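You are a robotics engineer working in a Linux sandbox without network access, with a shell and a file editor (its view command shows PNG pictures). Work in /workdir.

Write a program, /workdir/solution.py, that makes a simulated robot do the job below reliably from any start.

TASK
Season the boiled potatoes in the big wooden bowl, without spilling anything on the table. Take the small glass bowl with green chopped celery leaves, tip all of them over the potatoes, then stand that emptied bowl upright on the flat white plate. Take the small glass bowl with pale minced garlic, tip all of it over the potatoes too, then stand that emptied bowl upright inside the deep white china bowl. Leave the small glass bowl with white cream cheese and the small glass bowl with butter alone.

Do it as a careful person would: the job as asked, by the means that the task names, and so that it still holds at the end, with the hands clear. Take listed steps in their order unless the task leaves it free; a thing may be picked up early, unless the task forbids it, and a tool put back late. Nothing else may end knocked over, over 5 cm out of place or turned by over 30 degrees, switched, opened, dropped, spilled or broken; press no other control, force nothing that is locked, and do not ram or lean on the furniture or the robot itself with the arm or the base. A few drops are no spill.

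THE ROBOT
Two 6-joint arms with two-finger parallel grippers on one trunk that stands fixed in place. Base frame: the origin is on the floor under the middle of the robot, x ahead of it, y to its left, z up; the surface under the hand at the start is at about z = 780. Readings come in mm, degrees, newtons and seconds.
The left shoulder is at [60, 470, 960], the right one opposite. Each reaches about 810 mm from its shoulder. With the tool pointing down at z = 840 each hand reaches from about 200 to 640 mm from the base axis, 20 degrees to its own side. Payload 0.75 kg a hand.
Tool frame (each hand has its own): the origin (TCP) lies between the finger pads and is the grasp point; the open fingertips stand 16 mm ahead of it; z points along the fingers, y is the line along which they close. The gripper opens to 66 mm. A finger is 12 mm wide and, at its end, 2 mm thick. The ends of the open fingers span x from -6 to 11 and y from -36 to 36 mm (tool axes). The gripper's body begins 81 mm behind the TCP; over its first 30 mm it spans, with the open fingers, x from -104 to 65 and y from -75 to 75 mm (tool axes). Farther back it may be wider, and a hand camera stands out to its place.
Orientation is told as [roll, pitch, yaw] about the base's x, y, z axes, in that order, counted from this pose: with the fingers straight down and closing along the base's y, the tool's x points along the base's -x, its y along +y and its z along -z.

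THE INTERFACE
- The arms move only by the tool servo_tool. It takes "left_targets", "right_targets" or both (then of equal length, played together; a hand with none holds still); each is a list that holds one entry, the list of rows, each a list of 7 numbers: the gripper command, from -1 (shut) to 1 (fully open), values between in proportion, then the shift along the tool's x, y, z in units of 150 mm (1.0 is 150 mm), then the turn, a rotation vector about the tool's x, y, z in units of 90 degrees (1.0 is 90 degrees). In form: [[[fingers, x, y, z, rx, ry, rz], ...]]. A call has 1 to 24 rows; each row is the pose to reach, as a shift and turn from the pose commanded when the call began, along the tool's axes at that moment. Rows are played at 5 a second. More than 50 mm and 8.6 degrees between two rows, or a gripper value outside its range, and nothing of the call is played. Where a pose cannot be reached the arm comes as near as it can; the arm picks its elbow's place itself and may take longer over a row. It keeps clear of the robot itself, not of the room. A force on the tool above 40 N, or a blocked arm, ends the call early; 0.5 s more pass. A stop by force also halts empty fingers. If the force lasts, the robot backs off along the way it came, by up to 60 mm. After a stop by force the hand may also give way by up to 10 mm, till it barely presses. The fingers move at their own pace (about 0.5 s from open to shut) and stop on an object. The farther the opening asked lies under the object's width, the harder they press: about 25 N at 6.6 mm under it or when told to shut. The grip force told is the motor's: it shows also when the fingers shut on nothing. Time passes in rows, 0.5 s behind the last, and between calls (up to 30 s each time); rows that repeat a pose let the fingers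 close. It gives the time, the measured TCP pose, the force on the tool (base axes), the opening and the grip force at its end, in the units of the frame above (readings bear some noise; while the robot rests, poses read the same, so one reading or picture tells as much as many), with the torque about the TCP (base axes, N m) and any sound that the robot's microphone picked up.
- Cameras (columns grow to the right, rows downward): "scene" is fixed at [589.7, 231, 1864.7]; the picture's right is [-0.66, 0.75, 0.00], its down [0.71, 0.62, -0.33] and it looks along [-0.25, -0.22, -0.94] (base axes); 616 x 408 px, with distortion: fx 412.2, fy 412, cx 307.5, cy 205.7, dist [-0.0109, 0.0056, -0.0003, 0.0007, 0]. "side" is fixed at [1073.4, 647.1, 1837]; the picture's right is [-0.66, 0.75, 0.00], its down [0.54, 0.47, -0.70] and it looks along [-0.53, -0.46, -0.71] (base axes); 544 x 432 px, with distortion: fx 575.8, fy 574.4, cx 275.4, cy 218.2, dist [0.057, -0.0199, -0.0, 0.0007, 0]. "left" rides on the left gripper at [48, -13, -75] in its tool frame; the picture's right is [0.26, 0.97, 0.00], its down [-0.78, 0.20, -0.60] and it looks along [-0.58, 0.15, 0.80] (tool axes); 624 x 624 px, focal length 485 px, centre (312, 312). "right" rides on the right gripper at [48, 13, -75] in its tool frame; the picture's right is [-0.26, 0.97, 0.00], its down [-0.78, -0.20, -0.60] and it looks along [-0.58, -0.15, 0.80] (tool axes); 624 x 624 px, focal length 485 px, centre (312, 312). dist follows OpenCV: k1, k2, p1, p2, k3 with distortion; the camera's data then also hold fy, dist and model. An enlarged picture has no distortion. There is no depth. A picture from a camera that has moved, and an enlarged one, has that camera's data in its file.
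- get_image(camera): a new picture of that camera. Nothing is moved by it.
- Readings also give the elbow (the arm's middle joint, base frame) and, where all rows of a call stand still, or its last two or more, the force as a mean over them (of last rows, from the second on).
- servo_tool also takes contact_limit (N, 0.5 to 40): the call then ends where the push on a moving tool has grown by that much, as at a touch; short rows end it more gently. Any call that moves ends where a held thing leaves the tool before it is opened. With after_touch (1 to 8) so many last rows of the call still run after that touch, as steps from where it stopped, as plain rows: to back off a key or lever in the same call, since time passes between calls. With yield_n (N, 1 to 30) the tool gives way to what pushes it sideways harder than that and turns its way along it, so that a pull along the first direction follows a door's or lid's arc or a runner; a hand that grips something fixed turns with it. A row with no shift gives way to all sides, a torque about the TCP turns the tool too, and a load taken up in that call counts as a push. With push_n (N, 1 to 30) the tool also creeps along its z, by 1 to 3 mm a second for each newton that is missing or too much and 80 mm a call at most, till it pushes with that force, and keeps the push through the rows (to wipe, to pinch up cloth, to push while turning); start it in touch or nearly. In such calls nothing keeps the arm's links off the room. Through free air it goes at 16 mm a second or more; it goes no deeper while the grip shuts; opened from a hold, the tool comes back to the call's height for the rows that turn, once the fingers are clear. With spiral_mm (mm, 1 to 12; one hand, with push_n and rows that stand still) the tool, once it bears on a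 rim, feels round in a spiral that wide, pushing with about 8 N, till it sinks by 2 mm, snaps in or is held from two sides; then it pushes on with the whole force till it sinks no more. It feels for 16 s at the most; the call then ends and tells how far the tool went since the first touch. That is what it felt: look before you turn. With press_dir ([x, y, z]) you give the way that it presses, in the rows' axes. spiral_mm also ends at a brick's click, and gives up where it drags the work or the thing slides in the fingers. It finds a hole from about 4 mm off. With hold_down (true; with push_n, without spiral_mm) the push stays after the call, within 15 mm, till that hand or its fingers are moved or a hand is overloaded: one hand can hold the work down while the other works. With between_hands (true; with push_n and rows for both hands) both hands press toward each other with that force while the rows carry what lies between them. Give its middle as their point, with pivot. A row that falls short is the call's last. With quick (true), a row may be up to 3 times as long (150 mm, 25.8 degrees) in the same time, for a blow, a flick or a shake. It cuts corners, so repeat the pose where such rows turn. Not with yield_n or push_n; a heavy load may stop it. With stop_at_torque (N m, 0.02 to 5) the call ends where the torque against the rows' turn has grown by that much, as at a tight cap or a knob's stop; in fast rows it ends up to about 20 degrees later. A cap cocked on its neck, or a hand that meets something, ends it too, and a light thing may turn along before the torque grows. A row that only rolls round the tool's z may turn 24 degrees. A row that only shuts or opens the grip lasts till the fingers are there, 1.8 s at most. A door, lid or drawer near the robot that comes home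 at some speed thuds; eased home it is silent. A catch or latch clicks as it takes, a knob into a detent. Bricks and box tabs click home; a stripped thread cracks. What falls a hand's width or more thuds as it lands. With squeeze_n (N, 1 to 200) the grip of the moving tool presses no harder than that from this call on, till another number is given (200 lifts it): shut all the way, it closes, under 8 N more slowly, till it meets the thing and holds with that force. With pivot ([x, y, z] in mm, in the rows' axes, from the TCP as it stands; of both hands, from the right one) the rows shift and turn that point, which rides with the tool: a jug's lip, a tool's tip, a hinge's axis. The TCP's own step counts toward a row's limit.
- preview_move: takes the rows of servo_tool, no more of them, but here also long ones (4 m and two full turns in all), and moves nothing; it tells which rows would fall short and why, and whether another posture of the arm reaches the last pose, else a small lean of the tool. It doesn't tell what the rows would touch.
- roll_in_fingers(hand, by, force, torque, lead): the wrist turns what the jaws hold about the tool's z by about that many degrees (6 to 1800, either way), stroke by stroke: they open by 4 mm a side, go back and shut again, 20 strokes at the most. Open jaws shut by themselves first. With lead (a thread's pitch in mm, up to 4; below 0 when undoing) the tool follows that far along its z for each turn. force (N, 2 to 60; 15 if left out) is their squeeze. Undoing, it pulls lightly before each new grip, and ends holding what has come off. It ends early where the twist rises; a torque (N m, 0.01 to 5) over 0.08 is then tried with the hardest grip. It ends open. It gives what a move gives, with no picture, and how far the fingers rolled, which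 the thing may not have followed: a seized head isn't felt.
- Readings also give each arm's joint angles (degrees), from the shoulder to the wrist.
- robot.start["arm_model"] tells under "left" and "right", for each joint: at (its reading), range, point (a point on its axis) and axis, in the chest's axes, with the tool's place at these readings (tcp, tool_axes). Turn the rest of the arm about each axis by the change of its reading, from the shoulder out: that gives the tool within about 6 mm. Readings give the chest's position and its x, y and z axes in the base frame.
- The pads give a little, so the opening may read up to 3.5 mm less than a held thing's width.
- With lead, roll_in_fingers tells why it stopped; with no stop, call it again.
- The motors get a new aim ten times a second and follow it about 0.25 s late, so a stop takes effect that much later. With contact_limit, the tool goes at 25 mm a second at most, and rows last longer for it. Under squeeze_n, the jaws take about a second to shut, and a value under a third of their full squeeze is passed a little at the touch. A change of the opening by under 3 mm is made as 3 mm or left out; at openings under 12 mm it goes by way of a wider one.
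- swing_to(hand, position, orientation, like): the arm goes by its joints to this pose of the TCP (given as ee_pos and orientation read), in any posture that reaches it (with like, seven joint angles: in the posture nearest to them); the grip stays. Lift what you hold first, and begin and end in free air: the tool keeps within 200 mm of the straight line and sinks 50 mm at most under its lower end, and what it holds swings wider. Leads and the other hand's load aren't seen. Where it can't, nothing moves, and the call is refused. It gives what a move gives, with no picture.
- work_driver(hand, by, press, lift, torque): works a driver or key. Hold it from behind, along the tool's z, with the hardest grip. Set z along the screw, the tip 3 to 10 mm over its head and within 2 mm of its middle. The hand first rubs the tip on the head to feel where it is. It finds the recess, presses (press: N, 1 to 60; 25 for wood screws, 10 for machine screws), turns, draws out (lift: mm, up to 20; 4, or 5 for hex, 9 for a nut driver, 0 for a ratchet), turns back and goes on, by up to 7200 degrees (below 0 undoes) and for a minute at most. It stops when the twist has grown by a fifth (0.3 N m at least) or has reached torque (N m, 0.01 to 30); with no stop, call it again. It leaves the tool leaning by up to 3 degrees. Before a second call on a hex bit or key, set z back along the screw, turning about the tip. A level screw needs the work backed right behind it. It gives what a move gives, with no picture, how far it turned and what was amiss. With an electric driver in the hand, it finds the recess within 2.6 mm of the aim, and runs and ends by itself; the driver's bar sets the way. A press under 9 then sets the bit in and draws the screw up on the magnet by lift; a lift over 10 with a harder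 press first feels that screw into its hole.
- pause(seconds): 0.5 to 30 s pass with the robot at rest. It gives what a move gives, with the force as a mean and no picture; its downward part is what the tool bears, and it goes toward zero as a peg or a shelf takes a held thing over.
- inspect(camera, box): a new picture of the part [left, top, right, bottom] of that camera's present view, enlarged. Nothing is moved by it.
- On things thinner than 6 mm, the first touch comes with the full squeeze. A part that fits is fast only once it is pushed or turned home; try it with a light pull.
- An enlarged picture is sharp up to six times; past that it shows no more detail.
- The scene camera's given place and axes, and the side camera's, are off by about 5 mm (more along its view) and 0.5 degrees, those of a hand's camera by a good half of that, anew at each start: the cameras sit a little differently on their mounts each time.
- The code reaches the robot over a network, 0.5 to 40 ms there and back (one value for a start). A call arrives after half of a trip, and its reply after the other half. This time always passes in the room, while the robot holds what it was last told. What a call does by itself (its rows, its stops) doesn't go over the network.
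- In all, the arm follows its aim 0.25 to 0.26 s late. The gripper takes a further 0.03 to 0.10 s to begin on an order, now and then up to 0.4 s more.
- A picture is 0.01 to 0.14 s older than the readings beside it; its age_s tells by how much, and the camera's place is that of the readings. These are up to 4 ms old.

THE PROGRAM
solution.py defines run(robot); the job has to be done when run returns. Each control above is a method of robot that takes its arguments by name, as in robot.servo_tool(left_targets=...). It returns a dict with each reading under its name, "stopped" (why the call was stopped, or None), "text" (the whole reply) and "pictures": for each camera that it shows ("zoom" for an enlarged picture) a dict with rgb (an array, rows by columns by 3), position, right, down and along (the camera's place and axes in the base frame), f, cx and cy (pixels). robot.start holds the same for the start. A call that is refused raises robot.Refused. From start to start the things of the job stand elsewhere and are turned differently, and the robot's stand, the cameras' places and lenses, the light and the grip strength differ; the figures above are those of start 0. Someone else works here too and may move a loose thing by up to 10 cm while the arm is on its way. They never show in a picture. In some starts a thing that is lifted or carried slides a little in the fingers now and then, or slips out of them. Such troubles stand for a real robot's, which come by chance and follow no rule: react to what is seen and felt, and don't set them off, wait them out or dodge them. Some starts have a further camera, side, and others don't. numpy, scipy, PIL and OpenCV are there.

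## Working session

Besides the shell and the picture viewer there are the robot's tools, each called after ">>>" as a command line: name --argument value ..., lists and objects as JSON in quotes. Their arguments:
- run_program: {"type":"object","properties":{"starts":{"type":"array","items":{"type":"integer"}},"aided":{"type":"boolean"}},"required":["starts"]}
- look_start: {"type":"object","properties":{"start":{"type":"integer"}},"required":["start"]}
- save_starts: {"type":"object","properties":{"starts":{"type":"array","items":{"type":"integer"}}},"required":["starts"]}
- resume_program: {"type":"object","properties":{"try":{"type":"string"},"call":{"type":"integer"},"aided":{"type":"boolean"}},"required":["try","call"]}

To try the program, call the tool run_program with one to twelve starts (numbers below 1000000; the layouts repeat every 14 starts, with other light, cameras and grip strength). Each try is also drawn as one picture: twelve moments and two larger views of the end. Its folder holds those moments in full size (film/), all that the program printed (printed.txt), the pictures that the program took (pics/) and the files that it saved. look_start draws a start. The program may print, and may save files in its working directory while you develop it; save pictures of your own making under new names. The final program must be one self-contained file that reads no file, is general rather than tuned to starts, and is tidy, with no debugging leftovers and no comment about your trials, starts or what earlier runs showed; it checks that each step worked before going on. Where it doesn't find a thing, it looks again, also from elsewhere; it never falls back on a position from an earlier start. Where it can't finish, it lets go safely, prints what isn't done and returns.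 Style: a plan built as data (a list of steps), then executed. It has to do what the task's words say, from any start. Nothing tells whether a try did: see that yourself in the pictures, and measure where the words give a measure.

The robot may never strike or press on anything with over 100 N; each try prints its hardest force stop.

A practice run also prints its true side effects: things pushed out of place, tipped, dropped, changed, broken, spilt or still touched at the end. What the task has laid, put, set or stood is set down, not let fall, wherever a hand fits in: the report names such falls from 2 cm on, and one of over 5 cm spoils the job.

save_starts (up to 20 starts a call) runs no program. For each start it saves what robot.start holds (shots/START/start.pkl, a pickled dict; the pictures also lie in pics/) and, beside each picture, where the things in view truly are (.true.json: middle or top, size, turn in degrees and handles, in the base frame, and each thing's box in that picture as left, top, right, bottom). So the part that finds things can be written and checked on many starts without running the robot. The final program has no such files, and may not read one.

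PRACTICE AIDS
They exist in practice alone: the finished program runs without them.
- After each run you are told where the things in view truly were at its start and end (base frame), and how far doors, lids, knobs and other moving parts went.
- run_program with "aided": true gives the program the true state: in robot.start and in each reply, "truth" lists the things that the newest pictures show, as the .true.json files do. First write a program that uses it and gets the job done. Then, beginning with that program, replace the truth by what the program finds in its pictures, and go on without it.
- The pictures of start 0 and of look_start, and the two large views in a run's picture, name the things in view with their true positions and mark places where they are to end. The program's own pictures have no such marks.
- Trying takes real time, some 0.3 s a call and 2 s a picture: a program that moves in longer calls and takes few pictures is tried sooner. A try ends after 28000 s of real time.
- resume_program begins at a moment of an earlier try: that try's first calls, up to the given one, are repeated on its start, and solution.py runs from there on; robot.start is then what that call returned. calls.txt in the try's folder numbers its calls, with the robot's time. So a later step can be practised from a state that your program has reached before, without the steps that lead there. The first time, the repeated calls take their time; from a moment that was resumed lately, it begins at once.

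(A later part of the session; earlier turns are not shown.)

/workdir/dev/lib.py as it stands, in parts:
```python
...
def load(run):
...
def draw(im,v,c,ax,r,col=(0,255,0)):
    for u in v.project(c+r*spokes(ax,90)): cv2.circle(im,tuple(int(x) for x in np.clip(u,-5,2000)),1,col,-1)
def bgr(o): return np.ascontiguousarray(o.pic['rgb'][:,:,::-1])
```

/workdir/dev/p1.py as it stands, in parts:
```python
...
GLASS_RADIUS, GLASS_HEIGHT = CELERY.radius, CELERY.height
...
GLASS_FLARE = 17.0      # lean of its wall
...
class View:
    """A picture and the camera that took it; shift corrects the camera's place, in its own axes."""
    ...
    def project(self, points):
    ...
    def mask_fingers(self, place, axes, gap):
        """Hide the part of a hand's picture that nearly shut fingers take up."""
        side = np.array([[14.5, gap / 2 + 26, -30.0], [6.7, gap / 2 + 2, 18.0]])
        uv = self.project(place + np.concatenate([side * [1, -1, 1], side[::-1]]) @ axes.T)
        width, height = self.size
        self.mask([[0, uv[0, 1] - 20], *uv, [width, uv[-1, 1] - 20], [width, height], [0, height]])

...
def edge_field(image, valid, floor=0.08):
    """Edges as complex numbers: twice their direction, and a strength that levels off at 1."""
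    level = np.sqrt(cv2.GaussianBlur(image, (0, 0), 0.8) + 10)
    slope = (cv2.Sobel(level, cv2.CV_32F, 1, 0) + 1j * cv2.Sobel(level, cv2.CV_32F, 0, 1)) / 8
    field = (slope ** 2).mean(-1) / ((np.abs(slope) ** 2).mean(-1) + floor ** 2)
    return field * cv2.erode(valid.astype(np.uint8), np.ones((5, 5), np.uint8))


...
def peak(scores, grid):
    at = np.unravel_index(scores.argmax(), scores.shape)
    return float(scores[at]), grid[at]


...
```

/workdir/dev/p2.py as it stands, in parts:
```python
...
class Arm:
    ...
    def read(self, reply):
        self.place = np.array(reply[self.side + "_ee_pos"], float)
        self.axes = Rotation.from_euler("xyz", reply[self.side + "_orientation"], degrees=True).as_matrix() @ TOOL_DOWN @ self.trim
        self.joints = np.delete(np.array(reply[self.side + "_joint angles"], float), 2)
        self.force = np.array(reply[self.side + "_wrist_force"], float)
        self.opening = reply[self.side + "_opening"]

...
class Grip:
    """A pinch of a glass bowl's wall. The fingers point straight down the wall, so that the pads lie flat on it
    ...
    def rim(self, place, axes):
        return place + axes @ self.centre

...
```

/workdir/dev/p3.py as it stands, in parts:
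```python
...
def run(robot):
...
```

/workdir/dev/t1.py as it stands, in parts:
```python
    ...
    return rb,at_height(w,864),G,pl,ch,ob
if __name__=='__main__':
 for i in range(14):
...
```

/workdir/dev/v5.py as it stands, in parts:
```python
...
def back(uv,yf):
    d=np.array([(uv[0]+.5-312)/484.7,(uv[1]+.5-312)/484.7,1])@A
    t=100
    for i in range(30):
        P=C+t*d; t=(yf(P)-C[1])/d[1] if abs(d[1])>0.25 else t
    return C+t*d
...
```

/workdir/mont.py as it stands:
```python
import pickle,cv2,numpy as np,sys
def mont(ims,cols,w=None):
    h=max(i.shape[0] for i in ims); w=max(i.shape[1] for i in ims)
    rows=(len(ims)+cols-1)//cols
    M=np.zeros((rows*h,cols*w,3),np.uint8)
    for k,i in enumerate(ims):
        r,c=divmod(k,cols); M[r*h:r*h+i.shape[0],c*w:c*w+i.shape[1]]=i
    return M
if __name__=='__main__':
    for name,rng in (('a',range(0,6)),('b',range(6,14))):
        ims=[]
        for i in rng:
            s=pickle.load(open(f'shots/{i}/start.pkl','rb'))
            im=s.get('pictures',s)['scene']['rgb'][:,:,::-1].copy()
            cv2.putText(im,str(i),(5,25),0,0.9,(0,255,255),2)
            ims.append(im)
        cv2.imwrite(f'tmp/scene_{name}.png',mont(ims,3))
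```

```bash
cd /workdir; cat dev/hook.py dev/lg.sh dev/slide.py dev/ends.py dev/show.py dev/lib.py dev/build.sh; ls runs | tail -20
```

```text
# ================= development logging (not part of the final program)
import pickle as _pk, time as _tm, traceback as _tb
np.set_printoptions(suppress=True, linewidth=220, precision=1)
_L=[]; _S={'n':0,'pic':None}
def _log(*a): _L.append(' '.join(str(x) for x in a))
def _fmt(r):
    if isinstance(r,tuple): return ' '.join(_fmt(x) for x in r)
    if isinstance(r,(float,np.floating)): return '%.2f'%r
    if isinstance(r,np.ndarray) and r.shape==(3,) and abs(np.linalg.norm(r)-1)<1e-3: return 'ax'+str((np.degrees(np.arcsin(r))[:2]).round(1))
    return str(r)
def _wrap(name,show=lambda a:''):
    f=globals()[name]
    def g(*a,**k):
        r=f(*a,**k); _log('   ',name,show(a),_fmt(r)); return r
    globals()[name]=g
_wrap('match_vessel',lambda a:a[1].name+' guess '+str(a[2])); _wrap('match_filling',lambda a:a[1].name); _wrap('match_ring'); _wrap('match_glass',lambda a:'guess '+str(a[1])); _wrap('fit_glass'); _wrap('match_fingers'); _wrap('choose_azimuth'); _wrap('leftovers')
_play=Arm.play
def _play2(self,poses):
    try: _play(self,poses)
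    finally: _log('  #%d %s n%d'%(_S['n'],self.side[0],len(poses)),self.place,'lag',self.place-self.told[0],turn_vector(self.axes@self.told[1].T),'F',self.force,'gap %.1f'%self.opening,'q',self.joints.round(),'res %.1f'%self.resistance(),'t %.0f'%_S.get('t',0))
Arm.play=_play2
for _n in ('take','tip','stand','check','recover','clear_hands','put_back','look_from_aside'):
    def _mk(n):
        f=getattr(Job,n)
        def g(self,*a):
            _log('==',n,getattr(a[0],'words',None) or a[0].name if a else '')
            try: return f(self,*a)
            except Exception as e: _log('!!',repr(e)); raise
        setattr(Job,n,g)
    _mk(_n)
_regard=Job.regard
def _regard2(bowl):
    r=_regard(bowl); g=bowl.grip
    _log('    grip %.1f'%g.depth,'seen',_S.get('seen'),'share %.2f'%_S.get('share',0),'middle',g.rim(*bowl.arm.pose)-20*bowl.arm.axes@g.axis); return r
_seen=Grip.as_seen
def _seen2(self,*a):
    r=_seen(self,*a); _S['share']=r[0]; _S['seen']=r[1].numbers; return r
Grip.as_seen=_seen2
Job.regard=staticmethod(_regard2)
class _Proxy:
    def __init__(s,r): s._r=r; s.start=r.start; s.Refused=r.Refused; s.D=[]; s.last=r.start
    def __getattr__(s,n):
        f=getattr(s._r,n)
        def g(**k):
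            _S['n']+=1; r=f(**k)
            if 'clock' in r: _S['t']=r['clock']; s.last=r
            if r.get('stopped') or 'ound' in r.get('text','') or 'thud' in r.get('text',''): _log('  TEXT',r.get('stopped'),[l for l in r['text'].split('\n') if 'ound' in l or 'thud' in l or 'stop' in l])
            if n in('get_image','inspect'):
                T=[(t['name'].split()[-2][:5] if t['name']!='side plate' else 'plate',t['centre'],t['tilt']) for t in r.get('truth') or [] if t['name'] in('small glass bowl','wooden bowl','side plate','serving dish')]
                _log('  #%d PIC'%_S['n'],n,k['camera'],' '.join('%s%s/%s'%(a,[int(v) for v in b],c) for a,b,c in T).replace(', ',','))
                p=next(iter(r['pictures'].values()))
                s.D.append((_S['n'],k['camera'],{a:b for a,b in p.items() if a!='rgb'},cv2.imencode('.png',np.asarray(p['rgb']))[1],{a:b for a,b in s.last.items() if a not in('pictures','text','truth')},r.get('truth')))
            return r
        return g
_run=run
def run(robot):
    p=_Proxy(robot)
    try: _run(p)
    except Exception: _log(_tb.format_exc()); print(_tb.format_exc()[-600:])
    open('log.txt','w').write('\n'.join(_L)+'\n'); _pk.dump(p.D,open('pics.pkl','wb'))
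sed -E 's/woode\[[^ ]* //; s/get_image //; s/ servi.*//; s/ plate\[.*//; s/ q \[[^]]*\]//; s/\[ +/[/g; s/ +/ /g; s/(lag \[[^]]*\]) \[[^]]*\]/\1/; s/ guess \[[^]]*\]//' /workdir/runs/$1/log.txt | cut -c1-150 | sed -n "${2:-1},${3:-200}p"
exec(open('/workdir/dev/lib.py').read())
for run in sys.argv[1:]:
    D=load(run); print(run); out=[]
    for n,o in D.items():
        if o.cam in('left','right') and o.gap<12 and o.truth:
            G=[t for t in o.truth if t['name']=='small glass bowl']
            if not G: continue
            tr=min(G,key=lambda t:np.linalg.norm(t['centre']-o.place))
            c=(np.array(tr['centre'])-o.place)@o.axes
            out.append('%d%s t%.0f g%.1f %s T%d'%(n,o.cam[0],o.rep['clock'],o.gap,','.join('%.0f'%v for v in c),tr['tilt']))
    print('  '+' | '.join(out))
exec(open('/workdir/dev/lib.py').read())
ims=[]
for run in sys.argv[1:]:
    D=load(run); last={}
    for n,o in D.items():
        if o.cam in('left','right'):
            if o.gap>60 and last.get(o.cam,99)<15:
                v=View(o.pic,o.shift)
                G=[t for t in (o.truth or []) if t['name']=='small glass bowl']
                c=o.place+o.axes@Grip(o.sense,25).centre-110*UP
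                u=v.project(c); u=np.clip(u,130,494).astype(int)
                im=bgr(o)[u[1]-130:u[1]+130,u[0]-130:u[0]+130].copy(); cv2.putText(im,run[9:]+' %d'%n,(5,18),0,0.55,(0,0,255),2); ims.append(im)
            last[o.cam]=o.gap
cv2.imwrite('/workdir/tmp/a.png',mont(ims,6))
exec(open('/workdir/dev/lib.py').read())
ims=[]
for a in sys.argv[1:]:
    if 'start' in a: D=load(a); run=a; continue
    im=bgr(D[int(a)]); im=cv2.resize(im,None,fx=520/im.shape[1],fy=520/im.shape[1],interpolation=cv2.INTER_AREA); cv2.putText(im,run[4:]+' '+a,(5,20),0,0.6,(0,255,255),2); ims.append(im)
cv2.imwrite('/workdir/tmp/a.png',mont(ims,3))
import pickle,time,glob,sys,json,types
sys.path.insert(0,'/workdir')
exec(open('/workdir/dev/p1.py').read()+open('/workdir/dev/p2.py').read())
from mont import mont
np.set_printoptions(suppress=True,linewidth=200,precision=1)
import re
def load(run):
    D={}
    L=open(f'/workdir/runs/{run}/log.txt').read().split('\n')
    sh={s:np.array([float(x) for x in re.search(r'\[(.*)\]',l).group(1).split()]) for s,l in zip(('right','left'),L[:2])}
    for n,cam,p,png,rep,truth in pickle.load(open(f'/workdir/runs/{run}/pics.pkl','rb')):
        p=dict(p,rgb=cv2.imdecode(png,1)); o=types.SimpleNamespace(n=n,cam=cam,pic=p,rep=rep,truth=truth,shift=sh.get(cam,np.zeros(3)))
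        if cam in sh:
            o.place=np.array(rep[cam+'_ee_pos']); o.axes=Rotation.from_euler('xyz',rep[cam+'_orientation'],degrees=True).as_matrix()@TOOL_DOWN; o.gap=rep[cam+'_opening']; o.sense=1 if cam=='right' else -1
        D[n]=o
    return D
def draw(im,v,c,ax,r,col=(0,255,0)):
    for u in v.project(c+r*spokes(ax,90)): cv2.circle(im,tuple(int(x) for x in np.clip(u,-5,2000)),1,col,-1)
def bgr(o): return np.ascontiguousarray(o.pic['rgb'][:,:,::-1])
cd /workdir
cat dev/p1.py dev/p2.py dev/p3.py > solution.py
[ "$1" = dev ] && cat dev/hook.py >> solution.py
python3 -c "import solution" && wc -l solution.py
007_start22
007_start23
007_start24
007_start25
008_start25
009_start25
010_start25
011_start25
012_start25
013_start20
013_start25
013_start26
013_start27
014_start21
015_start21
015_start26
015_start27
016_start25
016_start26
016_start27
```

```bash
cd /workdir; sh dev/lg.sh 016_start25 1 130; python3 dev/slide.py 016_start25 016_start26 016_start27
```

```text
 match_fingers 0.70 [0.5 -0.3 4.7]
 match_fingers 0.65 [-4.6 0.2 -0.6]
== take take the celery bowl
 #1 r n12 [385.5 -658.6 1108.5] lag [-4.4 1.8 2.6] F [-5.7 3.6 -1.2] gap 66.0 res 0.8 t 4
 #2 l n15 [390. 657.4 1103.5] lag [0.2 -3.1 -2.4] F [-4.9 -3.8 -1. ] gap 66.0 res -1.6 t 8
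 #3 PIC scene glass[600,-180,801]/0
 match_vessel wooden bowl 0.93 [581. 49. 864.]
 match_vessel milk jug 0.51 [763. 205. 821.]
 match_vessel white plate 0.72 [447. -189. 799.]
 match_vessel china bowl 0.92 [430. 316. 847.]
 #4 PIC scene glass[600,-180,801]/0
 #5 PIC inspect scene glass[600,-180,801]/0
 match_filling celery bowl 0.00 [291. -186. 800.]
 #6 PIC inspect scene glass[600,-180,801]/0
 match_filling celery bowl 1.00 [606. -184. 800.]
 match_ring 0.78 [600.5 -180.5 821. ]
 choose_azimuth -51.83
 #8 r n32 [584.9 -228.8 919.6] lag [-2.5 -3.7 -4.8] F [-20.2 -8.4 -2.8] gap 66.0 res -3.6 t 17
 #9 PIC right glass[600,-180,801]/0
 match_glass 0.66 [597.7 -184. 819. ]
 fit_glass 0.68 [597.6 -182.4 815.7] ax[0.4 -1. ]
 #10 r n6 [554.6 -220.9 851.7] lag [-1.4 -5. -20.7] F [19.9 9.2 -3.2] gap 34.1 res -11.7 t 19
 #11 r n1 [557.2 -216.4 852.3] lag [-2.3 -5.5 -16.8] F [13.1 5.9 -1.5] gap 34.1 res -9.0 t 20
 #12 PIC right glass[600,-180,801]/0
 match_glass 0.37 [597.7 -180.8 815. ]
 fit_glass 0.68 [598.5 -181.8 817.1] ax[-0.4 -0.4]
 #13 r n2 [560.6 -210. 850.7] lag [-3.3 -4.7 -2.4] F [-16.6 -8.4 1.4] gap 34.1 res -0.6 t 21
 #14 r n3 [566.4 -207.2 820.6] lag [-2. -3.9 -3.7] F [-16.7 -8.2 3.2] gap 34.1 res -0.5 t 22
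 #15 PIC right glass[600,-180,801]/0
 match_glass 0.31 [597.6 -182.1 817.1]
 fit_glass 0.33 [599.1 -182.3 817.4] ax[0.4 -0.9]
 #16 r n4 [567.5 -206.3 820.8] lag [-0.9 -3. -3.5] F [-11.9 -5.3 3. ] gap 6.0 res -0.5 t 24
 #17 r n1 [568.3 -206.5 815.2] lag [-0.4 -2.6 -1.9] F [-11.2 -6.1 4.5] gap 6.0 res 0.9 t 24
 #18 r n1 [570.8 -206.1 810.1] lag [1.2 -2.8 0.4] F [0.2 -0.7 6.1] gap 6.0 res 2.7 t 25
 #19 r n4 [571. -205.3 810.4] lag [1.4 -2. 0.7] F [-3.6 -1. 7. ] gap 3.4 res 3.3 t 27
 #20 PIC right glass[603,-184,802]/4
 grip -7.2 seen [-7.2 22.4 -2.5 -0.9] share 0.25 middle [605.3 -178.6 784. ]
== tip tip the celery over the potatoes
 #21 r n17 [472.9 -79.1 959.8] lag [-1.6 -2.3 -3.5] F [3.5 2.8 5.2] gap 3.4 res 0.4 t 31
 #22 PIC right glass[481,-39,947]/4
 grip -10.5 seen [-10.5 16.8 -0.9 -2.6] share 0.27 middle [480.1 -36.3 928.8]
== put_back celery bowl
 choose_azimuth -51.92
 #23 r n15 [565.9 -211.4 872.4] lag [1.5 -1.9 -0. ] F [4.5 3. 4.6] gap 3.4 res 1.9 t 35
 #24 PIC right glass[599,-189,858]/2
 grip -11.6 seen [-11.6 17.9 -1.7 -1.7] share 0.19 middle [600.9 -184.5 840.9]
 #25 r n2 [564.3 -209.4 859.6] lag [1.6 -1.6 1.1] F [4.4 2.3 5.5] gap 3.4 res 2.8 t 37
 #26 r n2 [563. -210.5 844.5] lag [0.4 -2.4 1.1] F [3.6 3. 5.4] gap 3.4 res 2.8 t 38
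 #27 r n1 [563.5 -210.6 840.1] lag [0.9 -2.5 0.7] F [2.6 0.7 4.4] gap 3.4 res 2.2 t 38
 #28 r n1 [564. -210. 835.6] lag [1.4 -1.9 0.2] F [3.3 1.7 4.1] gap 3.4 res 1.8 t 39
 #29 r n1 [562.9 -210.9 831. ] lag [0.3 -2.8 -0.4] F [2.7 1.6 4.1] gap 3.4 res 1.5 t 40
 #30 r n1 [562.9 -210.5 826.6] lag [0.3 -2.4 -0.8] F [3.4 2.5 5.4] gap 3.4 res 1.8 t 41
 #31 r n1 [562.9 -210.6 822.4] lag [0.3 -2.5 -1. ] F [4.4 1.8 4.6] gap 3.4 res 1.4 t 41
 #32 r n1 [563.1 -210.6 819. ] lag [0.5 -2.5 -0.4] F [5. 2.8 4.9] gap 3.4 res 1.8 t 42
 #33 r n1 [563. -210.7 816.4] lag [0.4 -2.6 1. ] F [3.9 1.1 5.2] gap 3.4 res 2.7 t 43
 #34 r n1 [564.2 -210. 815.4] lag [1.6 -1.9 4. ] F [-2.5 -0.1 7.8] gap 3.4 res 5.2 t 44
 #35 r n1 [565.2 -210.1 815.2] lag [2.6 -2. 7.8] F [-2.8 -0.5 9.9] gap 3.4 res 8.0 t 44
 #36 r n1 [565.2 -210.1 815.1] lag [2.6 -2. 1.7] F [-7.4 -3. 3.2] gap 3.4 res 2.2 t 45
 #37 r n4 [565. -209.9 815.2] lag [2.4 -1.8 1.8] F [-4.1 -0.7 -1.5] gap 16.3 res 0.3 t 48
 #38 r n8 [543.5 -222.9 866.6] lag [-1.4 -0.8 -18.3] F [18.3 9.2 -4. ] gap 16.3 res -10.8 t 50
 #39 r n4 [585.7 -226.5 923.8] lag [-2.8 0.1 -2.6] F [-21. -8.3 -2.3] gap 66.0 res -2.2 t 51
!! Setback('the celery bowl has slid in the fingers')
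== recover tip the celery over the potatoes
== take take the celery bowl
 #41 r n31 [394.6 -661.3 1099.9] lag [4.7 -0.9 -6. ] F [15.1 -9.1 7.1] gap 66.0 res -0.0 t 58
 #42 PIC scene glass[594,-190,801]/0
 match_vessel wooden bowl 0.93 [581. 49. 864.]
 match_vessel milk jug 0.50 [765. 205. 821.]
 match_vessel white plate 0.74 [447. -189. 799.]
 match_vessel china bowl 0.92 [430. 316. 847.]
 #43 PIC scene glass[594,-190,801]/0
 #44 PIC inspect scene glass[594,-190,801]/0
 match_filling celery bowl 0.98 [608. -191. 800.]
 match_ring 0.63 [595.5 -188.5 821. ]
 choose_azimuth -52.37
 #46 r n30 [578.8 -239. 918.5] lag [-1.8 -4.2 -2.4] F [-17.5 -7.3 -0.6] gap 66.0 res -1.4 t 67
 #47 PIC right glass[594,-190,801]/0
 match_glass 0.60 [592.3 -195.6 818.4]
 fit_glass 0.75 [592.3 -194.2 815.5] ax[0.1 0. ]
 #48 r n6 [547.6 -229.4 853. ] lag [-1.5 -4.5 -17.5] F [19.1 8.4 -4.1] gap 34.1 res -10.5 t 69
 #49 r n1 [551.3 -226. 853.3] lag [-2.2 -5. -13.2] F [6.1 2. -1.7] gap 34.1 res -7.3 t 70
 #50 PIC right glass[594,-190,801]/0
 match_glass 0.29 [594.2 -190.7 815.6]
 fit_glass 0.63 [592.1 -192.6 817.3] ax[-0.6 -0.1]
 #51 r n2 [554. -220. 847.6] lag [-3.2 -3.8 -2. ] F [-16.4 -7.2 2.7] gap 34.1 res 0.1 t 71
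 #52 r n3 [560.1 -217.5 822.5] lag [-1.6 -2.8 -1.6] F [-17.4 -8.2 1.7] gap 34.1 res -0.1 t 72
 #53 PIC right glass[594,-190,801]/0
 match_glass 0.26 [591.2 -191.7 817.3]
 fit_glass 0.37 [592.4 -191.5 817.2] ax[-0.4 -1.2]
 #54 r n4 [561.2 -217.4 822.1] lag [-0.5 -2.7 -2. ] F [-16.1 -8.1 2.8] gap 6.0 res 0.2 t 74
 #55 r n1 [562. -215.4 816.2] lag [0.7 -2.4 0.8] F [-3.8 -2. 4.6] gap 6.0 res 2.3 t 74
 #56 r n1 [561. -215.8 808.4] lag [-0.5 -3.5 1.6] F [-9.7 -5.8 6.5] gap 6.5 res 3.5 t 75
 #57 r n4 [563.1 -214.2 809.9] lag [1.6 -1.9 3.1] F [-8.4 -3.8 6.3] gap 3.1 res 4.2 t 77
 #58 PIC right glass[595,-193,802]/4
 grip -8.3 seen [-8.3 19.2 -1.4 -0.9] share 0.27 middle [597.8 -187.6 782.3]
== tip tip the celery over the potatoes
 #59 r n17 [474.6 -77.3 961.7] lag [0.4 -0.3 -2.5] F [3.2 3.2 5.7] gap 3.1 res 1.1 t 82
 #60 PIC right glass[484,-39,952]/2
 grip -6.4 seen [-6.4 21.6 1. -2.2] share 0.30 middle [481.8 -35.6 934.7]
== put_back celery bowl
 choose_azimuth -52.39
 #61 r n15 [556.5 -219. 869.7] lag [-1.9 -1.4 1.4] F [4.5 2.5 5. ] gap 3.1 res 2.8 t 86
 #62 PIC right glass[589,-198,860]/2
 grip -11.4 seen [-11.4 16.4 -4.4 -0.8] share 0.25 middle [591.7 -192.6 838.4]
 #63 r n2 [558.1 -217.4 857. ] lag [-1. -0.3 0.4] F [4.5 2.9 5.2] gap 3.1 res 2.4 t 87
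 #64 r n2 [558. -219.2 844.7] lag [-0.3 -1. 1. ] F [3.8 2.5 4.7] gap 3.1 res 2.5 t 88
 #65 r n1 [558.4 -219.1 840. ] lag [0.1 -0.9 0.3] F [1.9 1.9 3.9] gap 3.1 res 1.8 t 89
 #66 r n1 [559.2 -219.2 836.7] lag [0.9 -1. 1. ] F [3.1 2.7 4.8] gap 3.1 res 2.5 t 90
 #67 r n1 [558.8 -219.6 832.4] lag [0.5 -1.4 0.7] F [4. 2.5 4.5] gap 3.1 res 2.2 t 90
 #68 r n1 [558.3 -220.3 828.9] lag [0. -2.1 1.2] F [4.5 2.4 5.5] gap 3.1 res 2.9 t 91
 #69 r n1 [558.7 -220.4 823.8] lag [0.4 -2.2 0.1] F [3.8 3. 4.8] gap 3.1 res 2.1 t 92
 #70 r n1 [558.1 -220.8 817.7] lag [-0.2 -2.6 -2. ] F [-2.4 -0.3 3.3] gap 3.1 res 0.4 t 92
 #71 r n1 [559. -220.2 815.1] lag [0.7 -2. -0.6] F [1.7 0.9 3.8] gap 3.1 res 1.3 t 93
 #72 r n1 [559. -220.3 811.4] lag [0.7 -2.1 -0.3] F [-1.5 -0.7 4.3] gap 3.1 res 1.7 t 94
 #73 r n1 [560.3 -219.6 810.8] lag [2. -1.4 3.1] F [4.6 3.5 7.3] gap 3.1 res 4.6 t 95
 #74 r n1 [561.2 -219.9 810.3] lag [2.9 -1.7 6.6] F [4. 1.6 9.5] gap 3.1 res 7.3 t 95
 #75 r n1 [561.1 -220. 810.1] lag [2.8 -1.8 1.4] F [3.2 1.4 3.2] gap 3.1 res 2.0 t 96
 #76 r n4 [561.1 -219.5 810.3] lag [2.8 -1.3 1.6] F [-2.5 0.2 -0.6] gap 16.1 res 0.5 t 98
 #77 r n8 [540.4 -232.9 862.5] lag [-0.1 -0.6 -17.7] F [17.1 8.1 -3.5] gap 16.1 res -10.3 t 101
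 #78 r n3 [582.1 -237.7 916.8] lag [-0.9 -1. -4.2] F [-20. -7.9 -1.8] gap 66.0 res -2.9 t 102
!! Setback('the celery bowl has slid in the fingers')
== recover tip the celery over the potatoes
== take take the celery bowl
 #80 r n29 [394.7 -661.9 1101.2] lag [4.8 -1.5 -4.7] F [12. -6. 5.5] gap 66.0 res -0.1 t 109
 #81 PIC scene glass[589,-201,801]/0
 match_vessel wooden bowl 0.93 [581. 49. 864.]
 match_vessel milk jug 0.52 [763. 205. 821.]
 match_vessel white plate 0.73 [447. -189. 799.]
 match_vessel china bowl 0.92 [430. 316. 847.]
 #82 PIC scene glass[589,-201,801]/0
016_start25
  20r t27 g3.4 3,-34,20 T4 | 22r t31 g3.4 2,-36,24 T4 | 24r t35 g3.4 3,-34,25 T2 | 58r t77 g3.1 3,-34,19 T4 | 60r t82 g3.1 3,-35,20 T2 | 62r t86 g3.1 3,-34,20 T2 | 97r t127 g3.1 3,-33,17 T1 | 99r t132 g2.9 2,-34,18 T3 | 108r t157 g2.9 -0,-33,18 T28 | 145l t200 g2.6 4,32,24 T1 | 147l t205 g2.6 3,31,22 T2 | 149l t209 g2.4 4,32,25 T3 | 183l t250 g3.4 6,33,22 T2 | 185l t255 g3.4 4,31,20 T2 | 187l t259 g3.1 5,32,25 T1 | 221l t300 g2.9 6,32,21 T2 | 223l t305 g2.9 4,31,19 T3 | 232l t332 g2.2 7,27,26 T33
016_start26
  19r t26 g3.5 -5,-33,22 T1 | 21r t31 g3.6 1,-33,25 T4 | 30r t58 g3.1 -2,-40,20 T31 | 65l t101 g2.5 -2,32,26 T3 | 67l t106 g2.3 2,32,37 T2 | 69l t110 g2.3 -1,31,37 T1 | 101l t152 g3.1 -3,32,25 T0 | 103l t156 g3.2 0,32,26 T0 | 112l t184 g2.3 1,39,24 T33
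016_start27
  20r t29 g2.9 7,-32,19 T0 | 22r t34 g2.2 6,-31,19 T3 | 31r t60 g2.1 11,-28,35 T36 | 68l t102 g3.8 6,32,21 T1 | 70l t107 g3.8 6,29,21 T3 | 79l t134 g2.1 5,31,30 T26
```

```bash
cd /workdir; cat > dev/g1.py <<'EOF'
exec(open('/workdir/dev/lib.py').read())
ims=[]
for a in sys.argv[1:]:
    if 'start' in a: D=load(a); run=a; continue
    o=D[int(a)]; v=View(o.pic,o.shift); im=bgr(o).copy()
    for d,col in ((10,(0,255,0)),(-10,(0,0,255))):
        g=Grip(o.sense,d); draw(im,v,g.rim(o.place,o.axes),o.axes@g.axis,GLASS_RADIUS,col)
    cv2.putText(im,run[4:]+' '+a,(5,20),0,0.6,(0,255,255),2); ims.append(im)
cv2.imwrite('/workdir/tmp/a.png',mont(ims,3))
EOF
python3 dev/g1.py 016_start25 20 22 145 016_start26 21 67 016_start27 22
```

```text
(no output)
```

View /workdir/tmp/a.png

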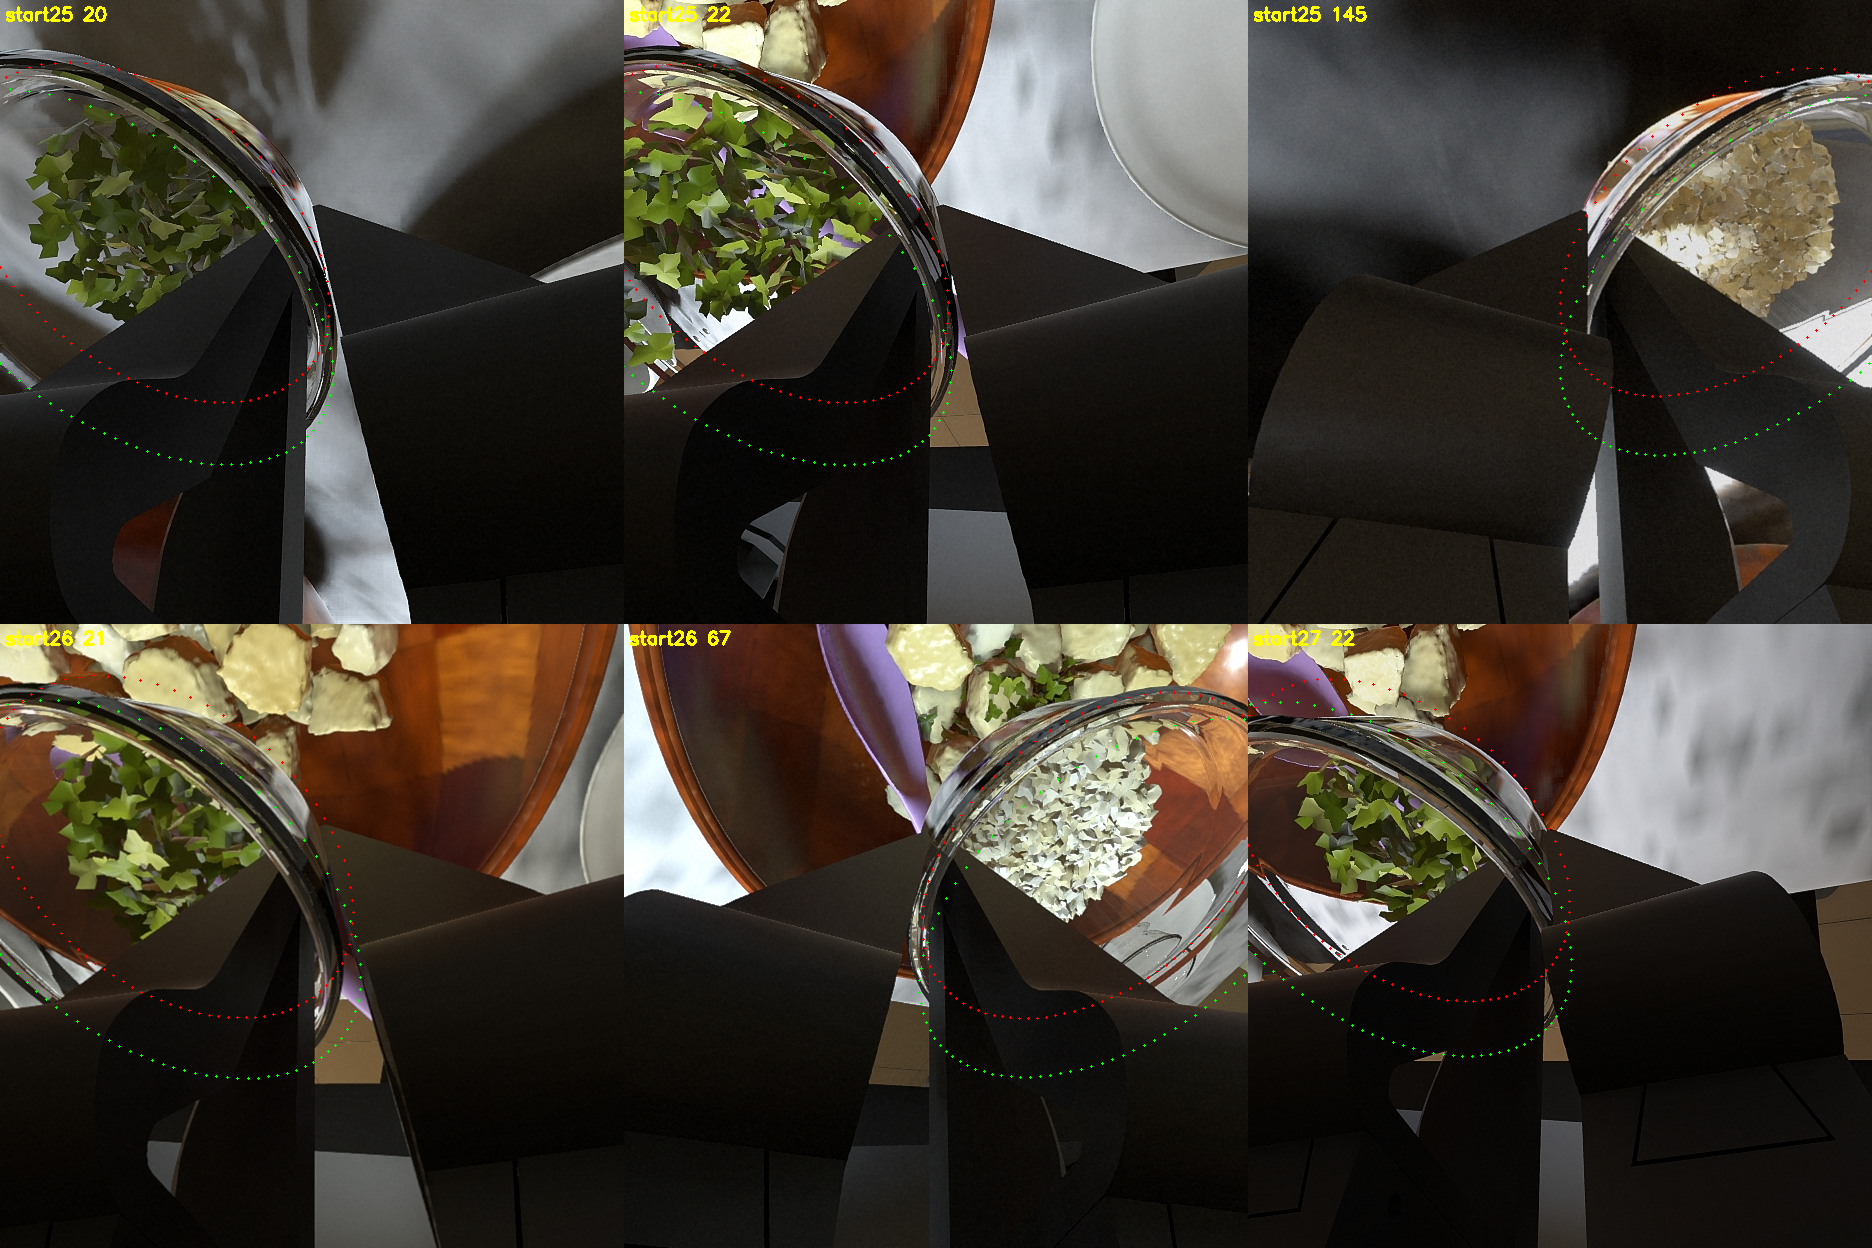

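```bash
cd /workdir; ls runs/016_start25; cat > dev/g1.py <<'EOF'
exec(open('/workdir/dev/lib.py').read())
ims=[]
for a in sys.argv[1:]:
    if 'start' in a: D=load(a); run=a; continue
    o=D[int(a)]; v=View(o.pic,o.shift); im=bgr(o).copy(); print(o.shift)
    im=(255*(im/255.)**0.6).astype(np.uint8)
    cv2.putText(im,run[4:]+' '+a,(5,20),0,0.6,(0,255,255),2); ims.append(im[:480])
cv2.imwrite('/workdir/tmp/a.png',mont(ims,3))
EOF
python3 dev/g1.py 016_start25 108 232 016_start26 30 112 016_start27 31 79
```

```text
calls.txt
film
film.png
log.txt
pics
pics.pkl
printed.txt
solution.py
[ 0.5 -0.3  4.7]
[-4.6  0.2 -0.6]
[-3.1  1.5  2.9]
[ 0.2  0.9 -0.4]
[ 2.   3.9 -5.3]
[-0.7  1.9 -5.2]
```

View /workdir/tmp/a.png

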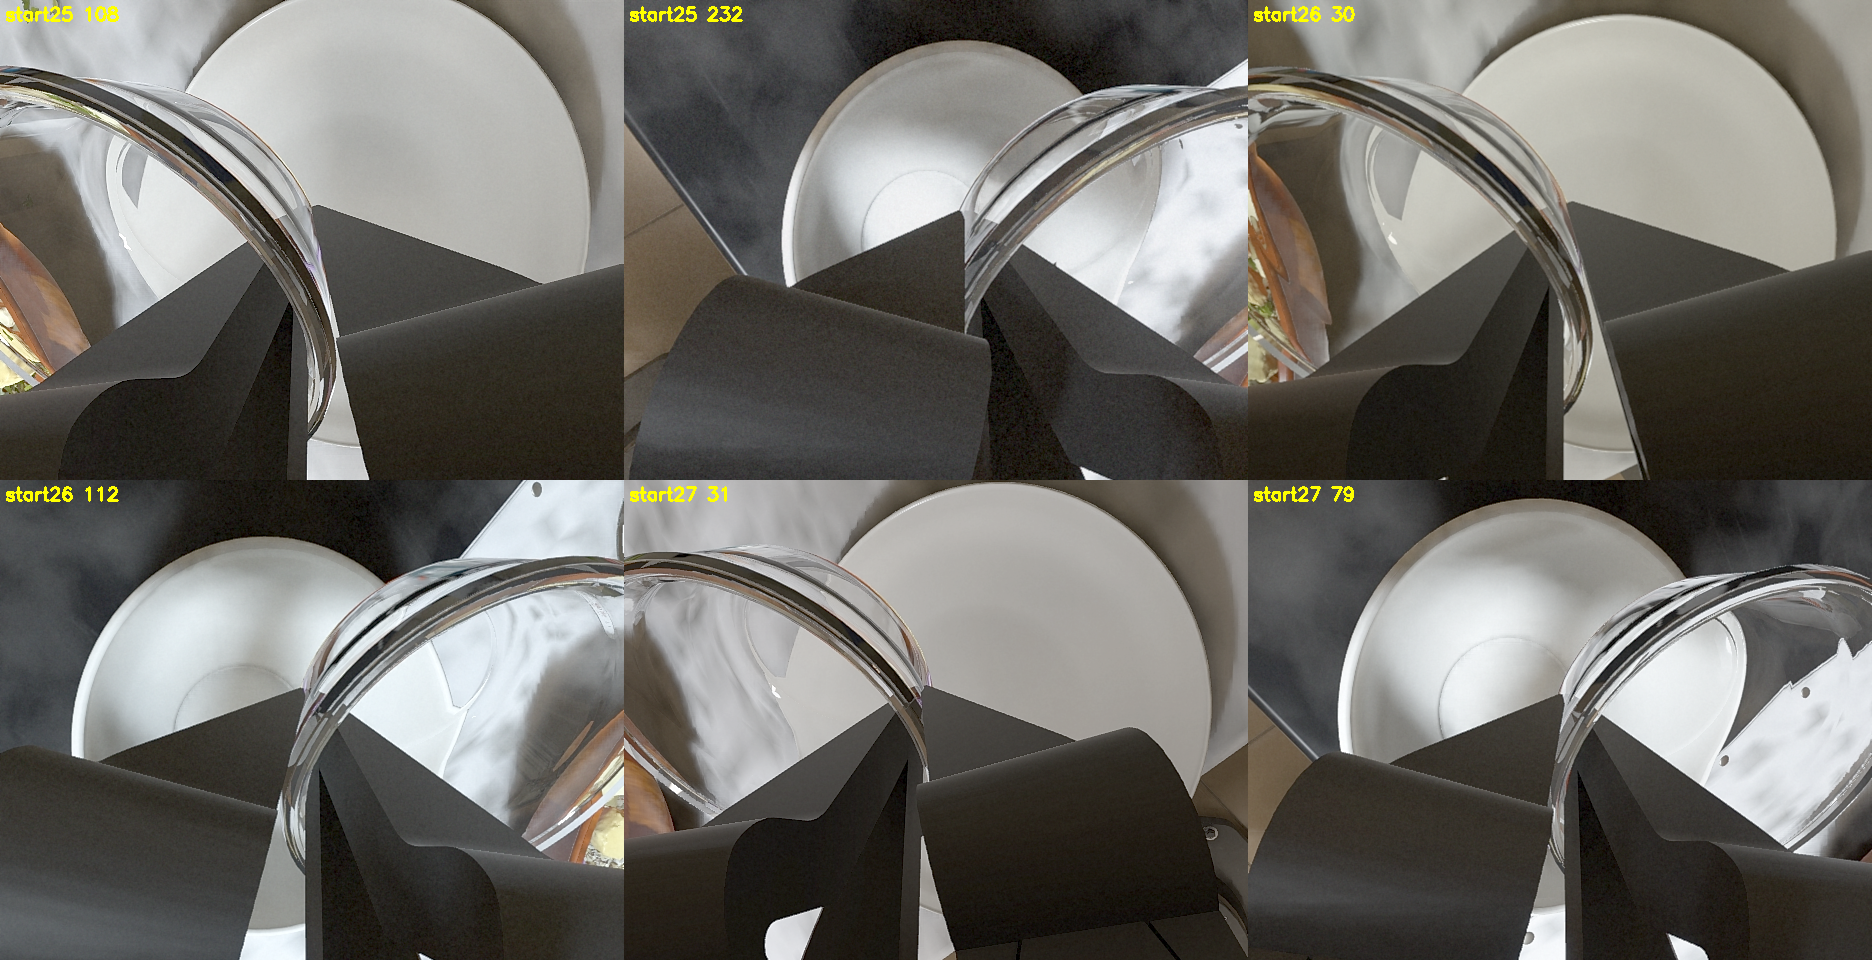

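```bash
cd /workdir; cat > dev/g2.py <<'EOF'
exec(open('/workdir/dev/lib.py').read())
def circles(sense,N):
    # N: depth, ahead, flare, slant, aside  -> centre, axis in tool axes
    d,a,f,s,y=N.T; w=np.radians(GLASS_FLARE)
    g=Grip(sense,0.0)
    c=g.centre+np.stack([0*d,y*sense,-d],1)
    rv=np.stack([f*sense,s,0*d],1)
    R=Rotation.from_rotvec(np.stack([0*d,0*d,a*sense],1),degrees=True)*Rotation.from_rotvec(rv,degrees=True)
    return R.apply(c), R.apply(g.axis)
def scores(view,place,axes,C,A,field,radii):
    e1=np.cross(A,[1.,0,0]); e1/=np.linalg.norm(e1,axis=1)[:,None]; e2=np.cross(A,e1)
    t=np.linspace(0,2*np.pi,72,endpoint=False)
    S=np.cos(t)[None,:,None]*e1[:,None]+np.sin(t)[None,:,None]*e2[:,None]
    tot=0
    for r in radii:
        P=C[:,None]+r*S
        uv=view.project(place+P@axes.T)
        run=(np.roll(uv,1,axis=1)-np.roll(uv,-1,axis=1))@[1,1j]
        u,v=np.moveaxis(np.clip(np.rint(uv),0,view.size-1).astype(int),-1,0)
        ins=((uv>=3)&(uv<view.size-3)).all(-1)
        front=ins&(P[...,0]>10); back=ins&(P[...,0]<-5)&(view.masked[v,u]==0)
        m=(-field[v,u]*np.exp(-2j*np.angle(run))).real
        tot=tot+(m*front).sum(1)/np.maximum(front.sum(1),1)+WB*((m*back).sum(1)+0.3)/(back.sum(1)+1)
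    return tot/len(radii)
WB=0.4
def fit(o):
    v=View(o.pic,o.shift)
    field=edge_field(v.rgb,v.masked==0,0.12)
    v.mask_fingers(o.place,o.axes,o.gap)
    best=np.array([0.,0,0,0,0]); slack=np.array([100,10,4,6,2.])
    for blur,span,cnt in ((5,(18,12,3,8,2),(13,9,3,5,3)),(2.5,(4,3,2,3,1),(5,5,5,5,5)),(2.5,(2,1.5,1,1.5,.5),(5,5,5,5,5))):
        F=cv2.GaussianBlur(field.real,(0,0),blur)+1j*cv2.GaussianBlur(field.imag,(0,0),blur)
        N=best+np.stack(np.meshgrid(*[np.linspace(-s,s,c) for s,c in zip(span,cnt)]),-1).reshape(-1,5)
        s=scores(v,o.place,o.axes,*circles(o.sense,N),F,(GLASS_RADIUS-0.3,GLASS_RADIUS-2.0))-0.04*((N/slack)**2).sum(1)
        sc,best=peak(s,N)
    return sc,best,v
if __name__=='__main__':
  ims=[]
  for run in sys.argv[1:]:
    D=load(run); print(run)
    for n,o in D.items():
        if o.cam in('left','right') and o.gap<5:
            t0=time.time(); sc,N,v=fit(o); C,A=circles(o.sense,N[None]); C,A=C[0],A[0]
            G=[t for t in o.truth or [] if t['name']=='small glass bowl']
            c=np.zeros(3)
            if G:
                tr=min(G,key=lambda t:np.linalg.norm(t['centre']-o.place)); c=(np.array(tr['centre'])-o.place)@o.axes
            print(n,o.cam[0],'gap %.1f'%o.gap,'%.2f'%sc,N,'mid',C-20.5*A,'true',c,'diff',C-20.5*A-c,'%.1fs'%(time.time()-t0))
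            im=(255*(bgr(o)/255.)**0.6).astype(np.uint8); draw(im,v,o.place+o.axes@C,o.axes@A,GLASS_RADIUS)
            im=im[30:450,:420] if o.cam=='right' else im[30:450,204:]
            im=np.ascontiguousarray(im); cv2.putText(im,run[9:]+' %d d%.0f'%(n,N[0]),(5,410),0,0.6,(0,255,255),2); ims.append(im)
  cv2.imwrite('/workdir/tmp/a.png',mont(ims[:15],5))
EOF
python3 dev/g2.py 016_start26 016_start27 016_start25
```

```text
016_start26
19 r gap 3.5 0.86 [9.  0.8 1.  0.8 0. ] mid [  0.7 -33.6  22. ] true [ -4.5 -33.   22.3] diff [ 5.3 -0.6 -0.3] 0.6s
21 r gap 3.6 0.92 [13.   3.  -4.   1.8 -2.2] mid [  2.4 -34.   21. ] true [  1.5 -32.9  25.2] diff [ 0.9 -1.1 -4.1] 0.6s
30 r gap 3.1 0.90 [ 3.  -0.8  1.   1.8 -1.2] mid [  0.4 -35.   28. ] true [ -1.8 -40.   20.4] diff [2.2 5.  7.6] 0.6s
65 l gap 2.5 0.84 [ 2.   1.5  2.  -2.2  0.5] mid [-0.3 33.7 28.4] true [-2.1 31.9 26.1] diff [1.9 1.8 2.3] 0.7s
67 l gap 2.3 0.88 [-7.   1.5  0.5  0.8  0.8] mid [ 1.4 32.8 38.3] true [ 1.7 31.9 37. ] diff [-0.3  0.9  1.3] 0.6s
69 l gap 2.3 0.82 [-9.   1.5  1.   0.8  1. ] mid [ 1.4 32.9 40. ] true [-1.1 30.7 37.3] diff [2.4 2.2 2.8] 0.6s
101 l gap 3.1 0.91 [ 5.  -0.8  0.   0.8 -0.2] mid [-0.1 33.5 26.6] true [-3.3 31.5 25.2] diff [3.3 2.  1.4] 0.6s
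103 l gap 3.2 0.91 [ 4.  -1.5 -1.   0.8  0.2] mid [-0.5 32.5 28.2] true [ 0.4 31.6 26.2] diff [-0.8  0.8  1.9] 0.6s
112 l gap 2.3 0.98 [-3.  -1.5 -1.   1.8 -1.2] mid [ 0.2 33.9 35.2] true [ 0.9 39.1 24.4] diff [-0.7 -5.2 10.8] 0.6s
016_start27
20 r gap 2.9 0.85 [17.  -2.2 -0.5 -0.8  0. ] mid [ -1.5 -33.1  14.9] true [  6.7 -31.9  18.7] diff [-8.2 -1.2 -3.8] 0.5s
22 r gap 2.2 0.89 [10.  -3.  -4.   5.5 -1.2] mid [  0.5 -32.9  23.8] true [  6.2 -31.1  19.4] diff [-5.7 -1.9  4.5] 0.5s
31 r gap 2.1 0.95 [ 3.  -2.2 -3.5  4.8 -1.2] mid [  1.2 -32.7  30.5] true [ 10.7 -28.   35.2] diff [-9.5 -4.7 -4.7] 0.5s
68 l gap 3.8 0.81 [18.   0.   0.5 -2.2  0.5] mid [-0.5 32.8 13.3] true [ 6.  31.7 20.8] diff [-6.6  1.2 -7.5] 0.4s
70 l gap 3.8 0.84 [ 6.  -2.2 -1.  -0.8 -1. ] mid [-1.7 33.7 26.2] true [ 5.8 29.2 21.3] diff [-7.4  4.5  4.9] 0.5s
79 l gap 2.1 1.04 [4. 0. 0. 0. 0.] mid [-0.  33.2 27.6] true [ 4.8 30.9 29.9] diff [-4.8  2.3 -2.3] 0.5s
016_start25
20 r gap 3.4 0.89 [ 6.   6.   0.5  0.8 -1.2] mid [  4.  -34.5  25.3] true [  3.1 -33.9  19.8] diff [ 0.9 -0.6  5.5] 0.5s
22 r gap 3.4 0.84 [ 9.   6.   1.  -2.5  0.8] mid [  2.5 -32.8  22. ] true [  1.7 -35.8  23.6] diff [ 0.8  3.  -1.6] 0.5s
24 r gap 3.4 0.83 [ 9.   6.8  1.5 -1.8  0.2] mid [  3.3 -33.4  21.7] true [  2.9 -34.   25.3] diff [ 0.4  0.6 -3.6] 0.5s
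58 r gap 3.1 0.89 [ 7.   3.8  0.5  0.  -0.2] mid [  2.2 -33.6  24.3] true [  2.8 -34.   19.1] diff [-0.6  0.4  5.2] 0.4s
60 r gap 3.1 0.89 [ 8.   5.2 -2.5 -1.   0.2] mid [  2.5 -31.8  25. ] true [  3.2 -35.1  20.1] diff [-0.7  3.3  4.9] 0.5s
62 r gap 3.1 0.84 [ 6.   4.5 -0.5  2.2 -0.5] mid [  3.6 -33.3  25.9] true [  3.2 -34.2  20.3] diff [0.5 0.9 5.6] 0.6s
97 r gap 3.1 0.93 [-6.   0.   1.5  4.   0. ] mid [  2.6 -34.2  36.6] true [  2.8 -33.2  16.9] diff [-0.2 -1.  19.7] 0.5s
99 r gap 2.9 0.92 [10.   1.5 -1.   1.8 -0.2] mid [  1.5 -33.1  22.2] true [  1.9 -34.4  17.7] diff [-0.3  1.4  4.4] 0.5s
108 r gap 2.9 0.95 [ 8.   3.  -2.5  2.5 -0.8] mid [  2.8 -32.8  25. ] true [ -0.5 -32.7  17.8] diff [ 3.2 -0.1  7.2] 0.5s
145 l gap 2.6 0.88 [ 2.   2.2  3.  -1.   0.8] mid [ 0.8 34.  27.8] true [ 4.5 31.5 24.3] diff [-3.7  2.4  3.5] 0.4s
147 l gap 2.6 0.77 [ 5.   3.8  0.  -1.5 -0.5] mid [ 1.5 33.7 26.6] true [ 2.6 31.4 21.6] diff [-1.1  2.3  5. ] 0.5s
149 l gap 2.4 0.92 [-5.  -1.5 -2.5  2.5 -0.8] mid [ 0.8 32.4 38. ] true [ 4.  31.7 25.1] diff [-3.2  0.6 12.9] 0.5s
183 l gap 3.4 0.79 [ 6.   5.2  1.   0.  -0.2] mid [ 3.1 33.8 25. ] true [ 6.1 32.7 21.6] diff [-3.   1.1  3.4] 0.4s
185 l gap 3.4 0.89 [ 3.   3.8  1.  -3.2  1. ] mid [ 0.5 32.7 28. ] true [ 4.1 31.3 19.8] diff [-3.6  1.4  8.2] 0.5s
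187 l gap 3.1 0.93 [-3.   0.  -2.5  3.  -0.5] mid [ 1.8 32.2 36. ] true [ 5.5 32.3 24.7] diff [-3.6 -0.1 11.3] 0.5s
221 l gap 2.9 0.74 [ 4.   3.8  2.  -3.2  0.8] mid [ 0.7 33.4 26.4] true [ 6.3 32.2 20.7] diff [-5.6  1.2  5.7] 0.4s
223 l gap 2.9 0.86 [ 1.   4.5  3.5 -0.8  0. ] mid [ 2.4 34.9 28.5] true [ 3.9 31.3 19.2] diff [-1.6  3.6  9.3] 0.5s
232 l gap 2.2 0.95 [ 9.  -1.5 -4.   1.8 -0.8] mid [-0.1 32.3 24.9] true [ 6.8 27.1 25.7] diff [-6.9  5.2 -0.8] 0.5s
```

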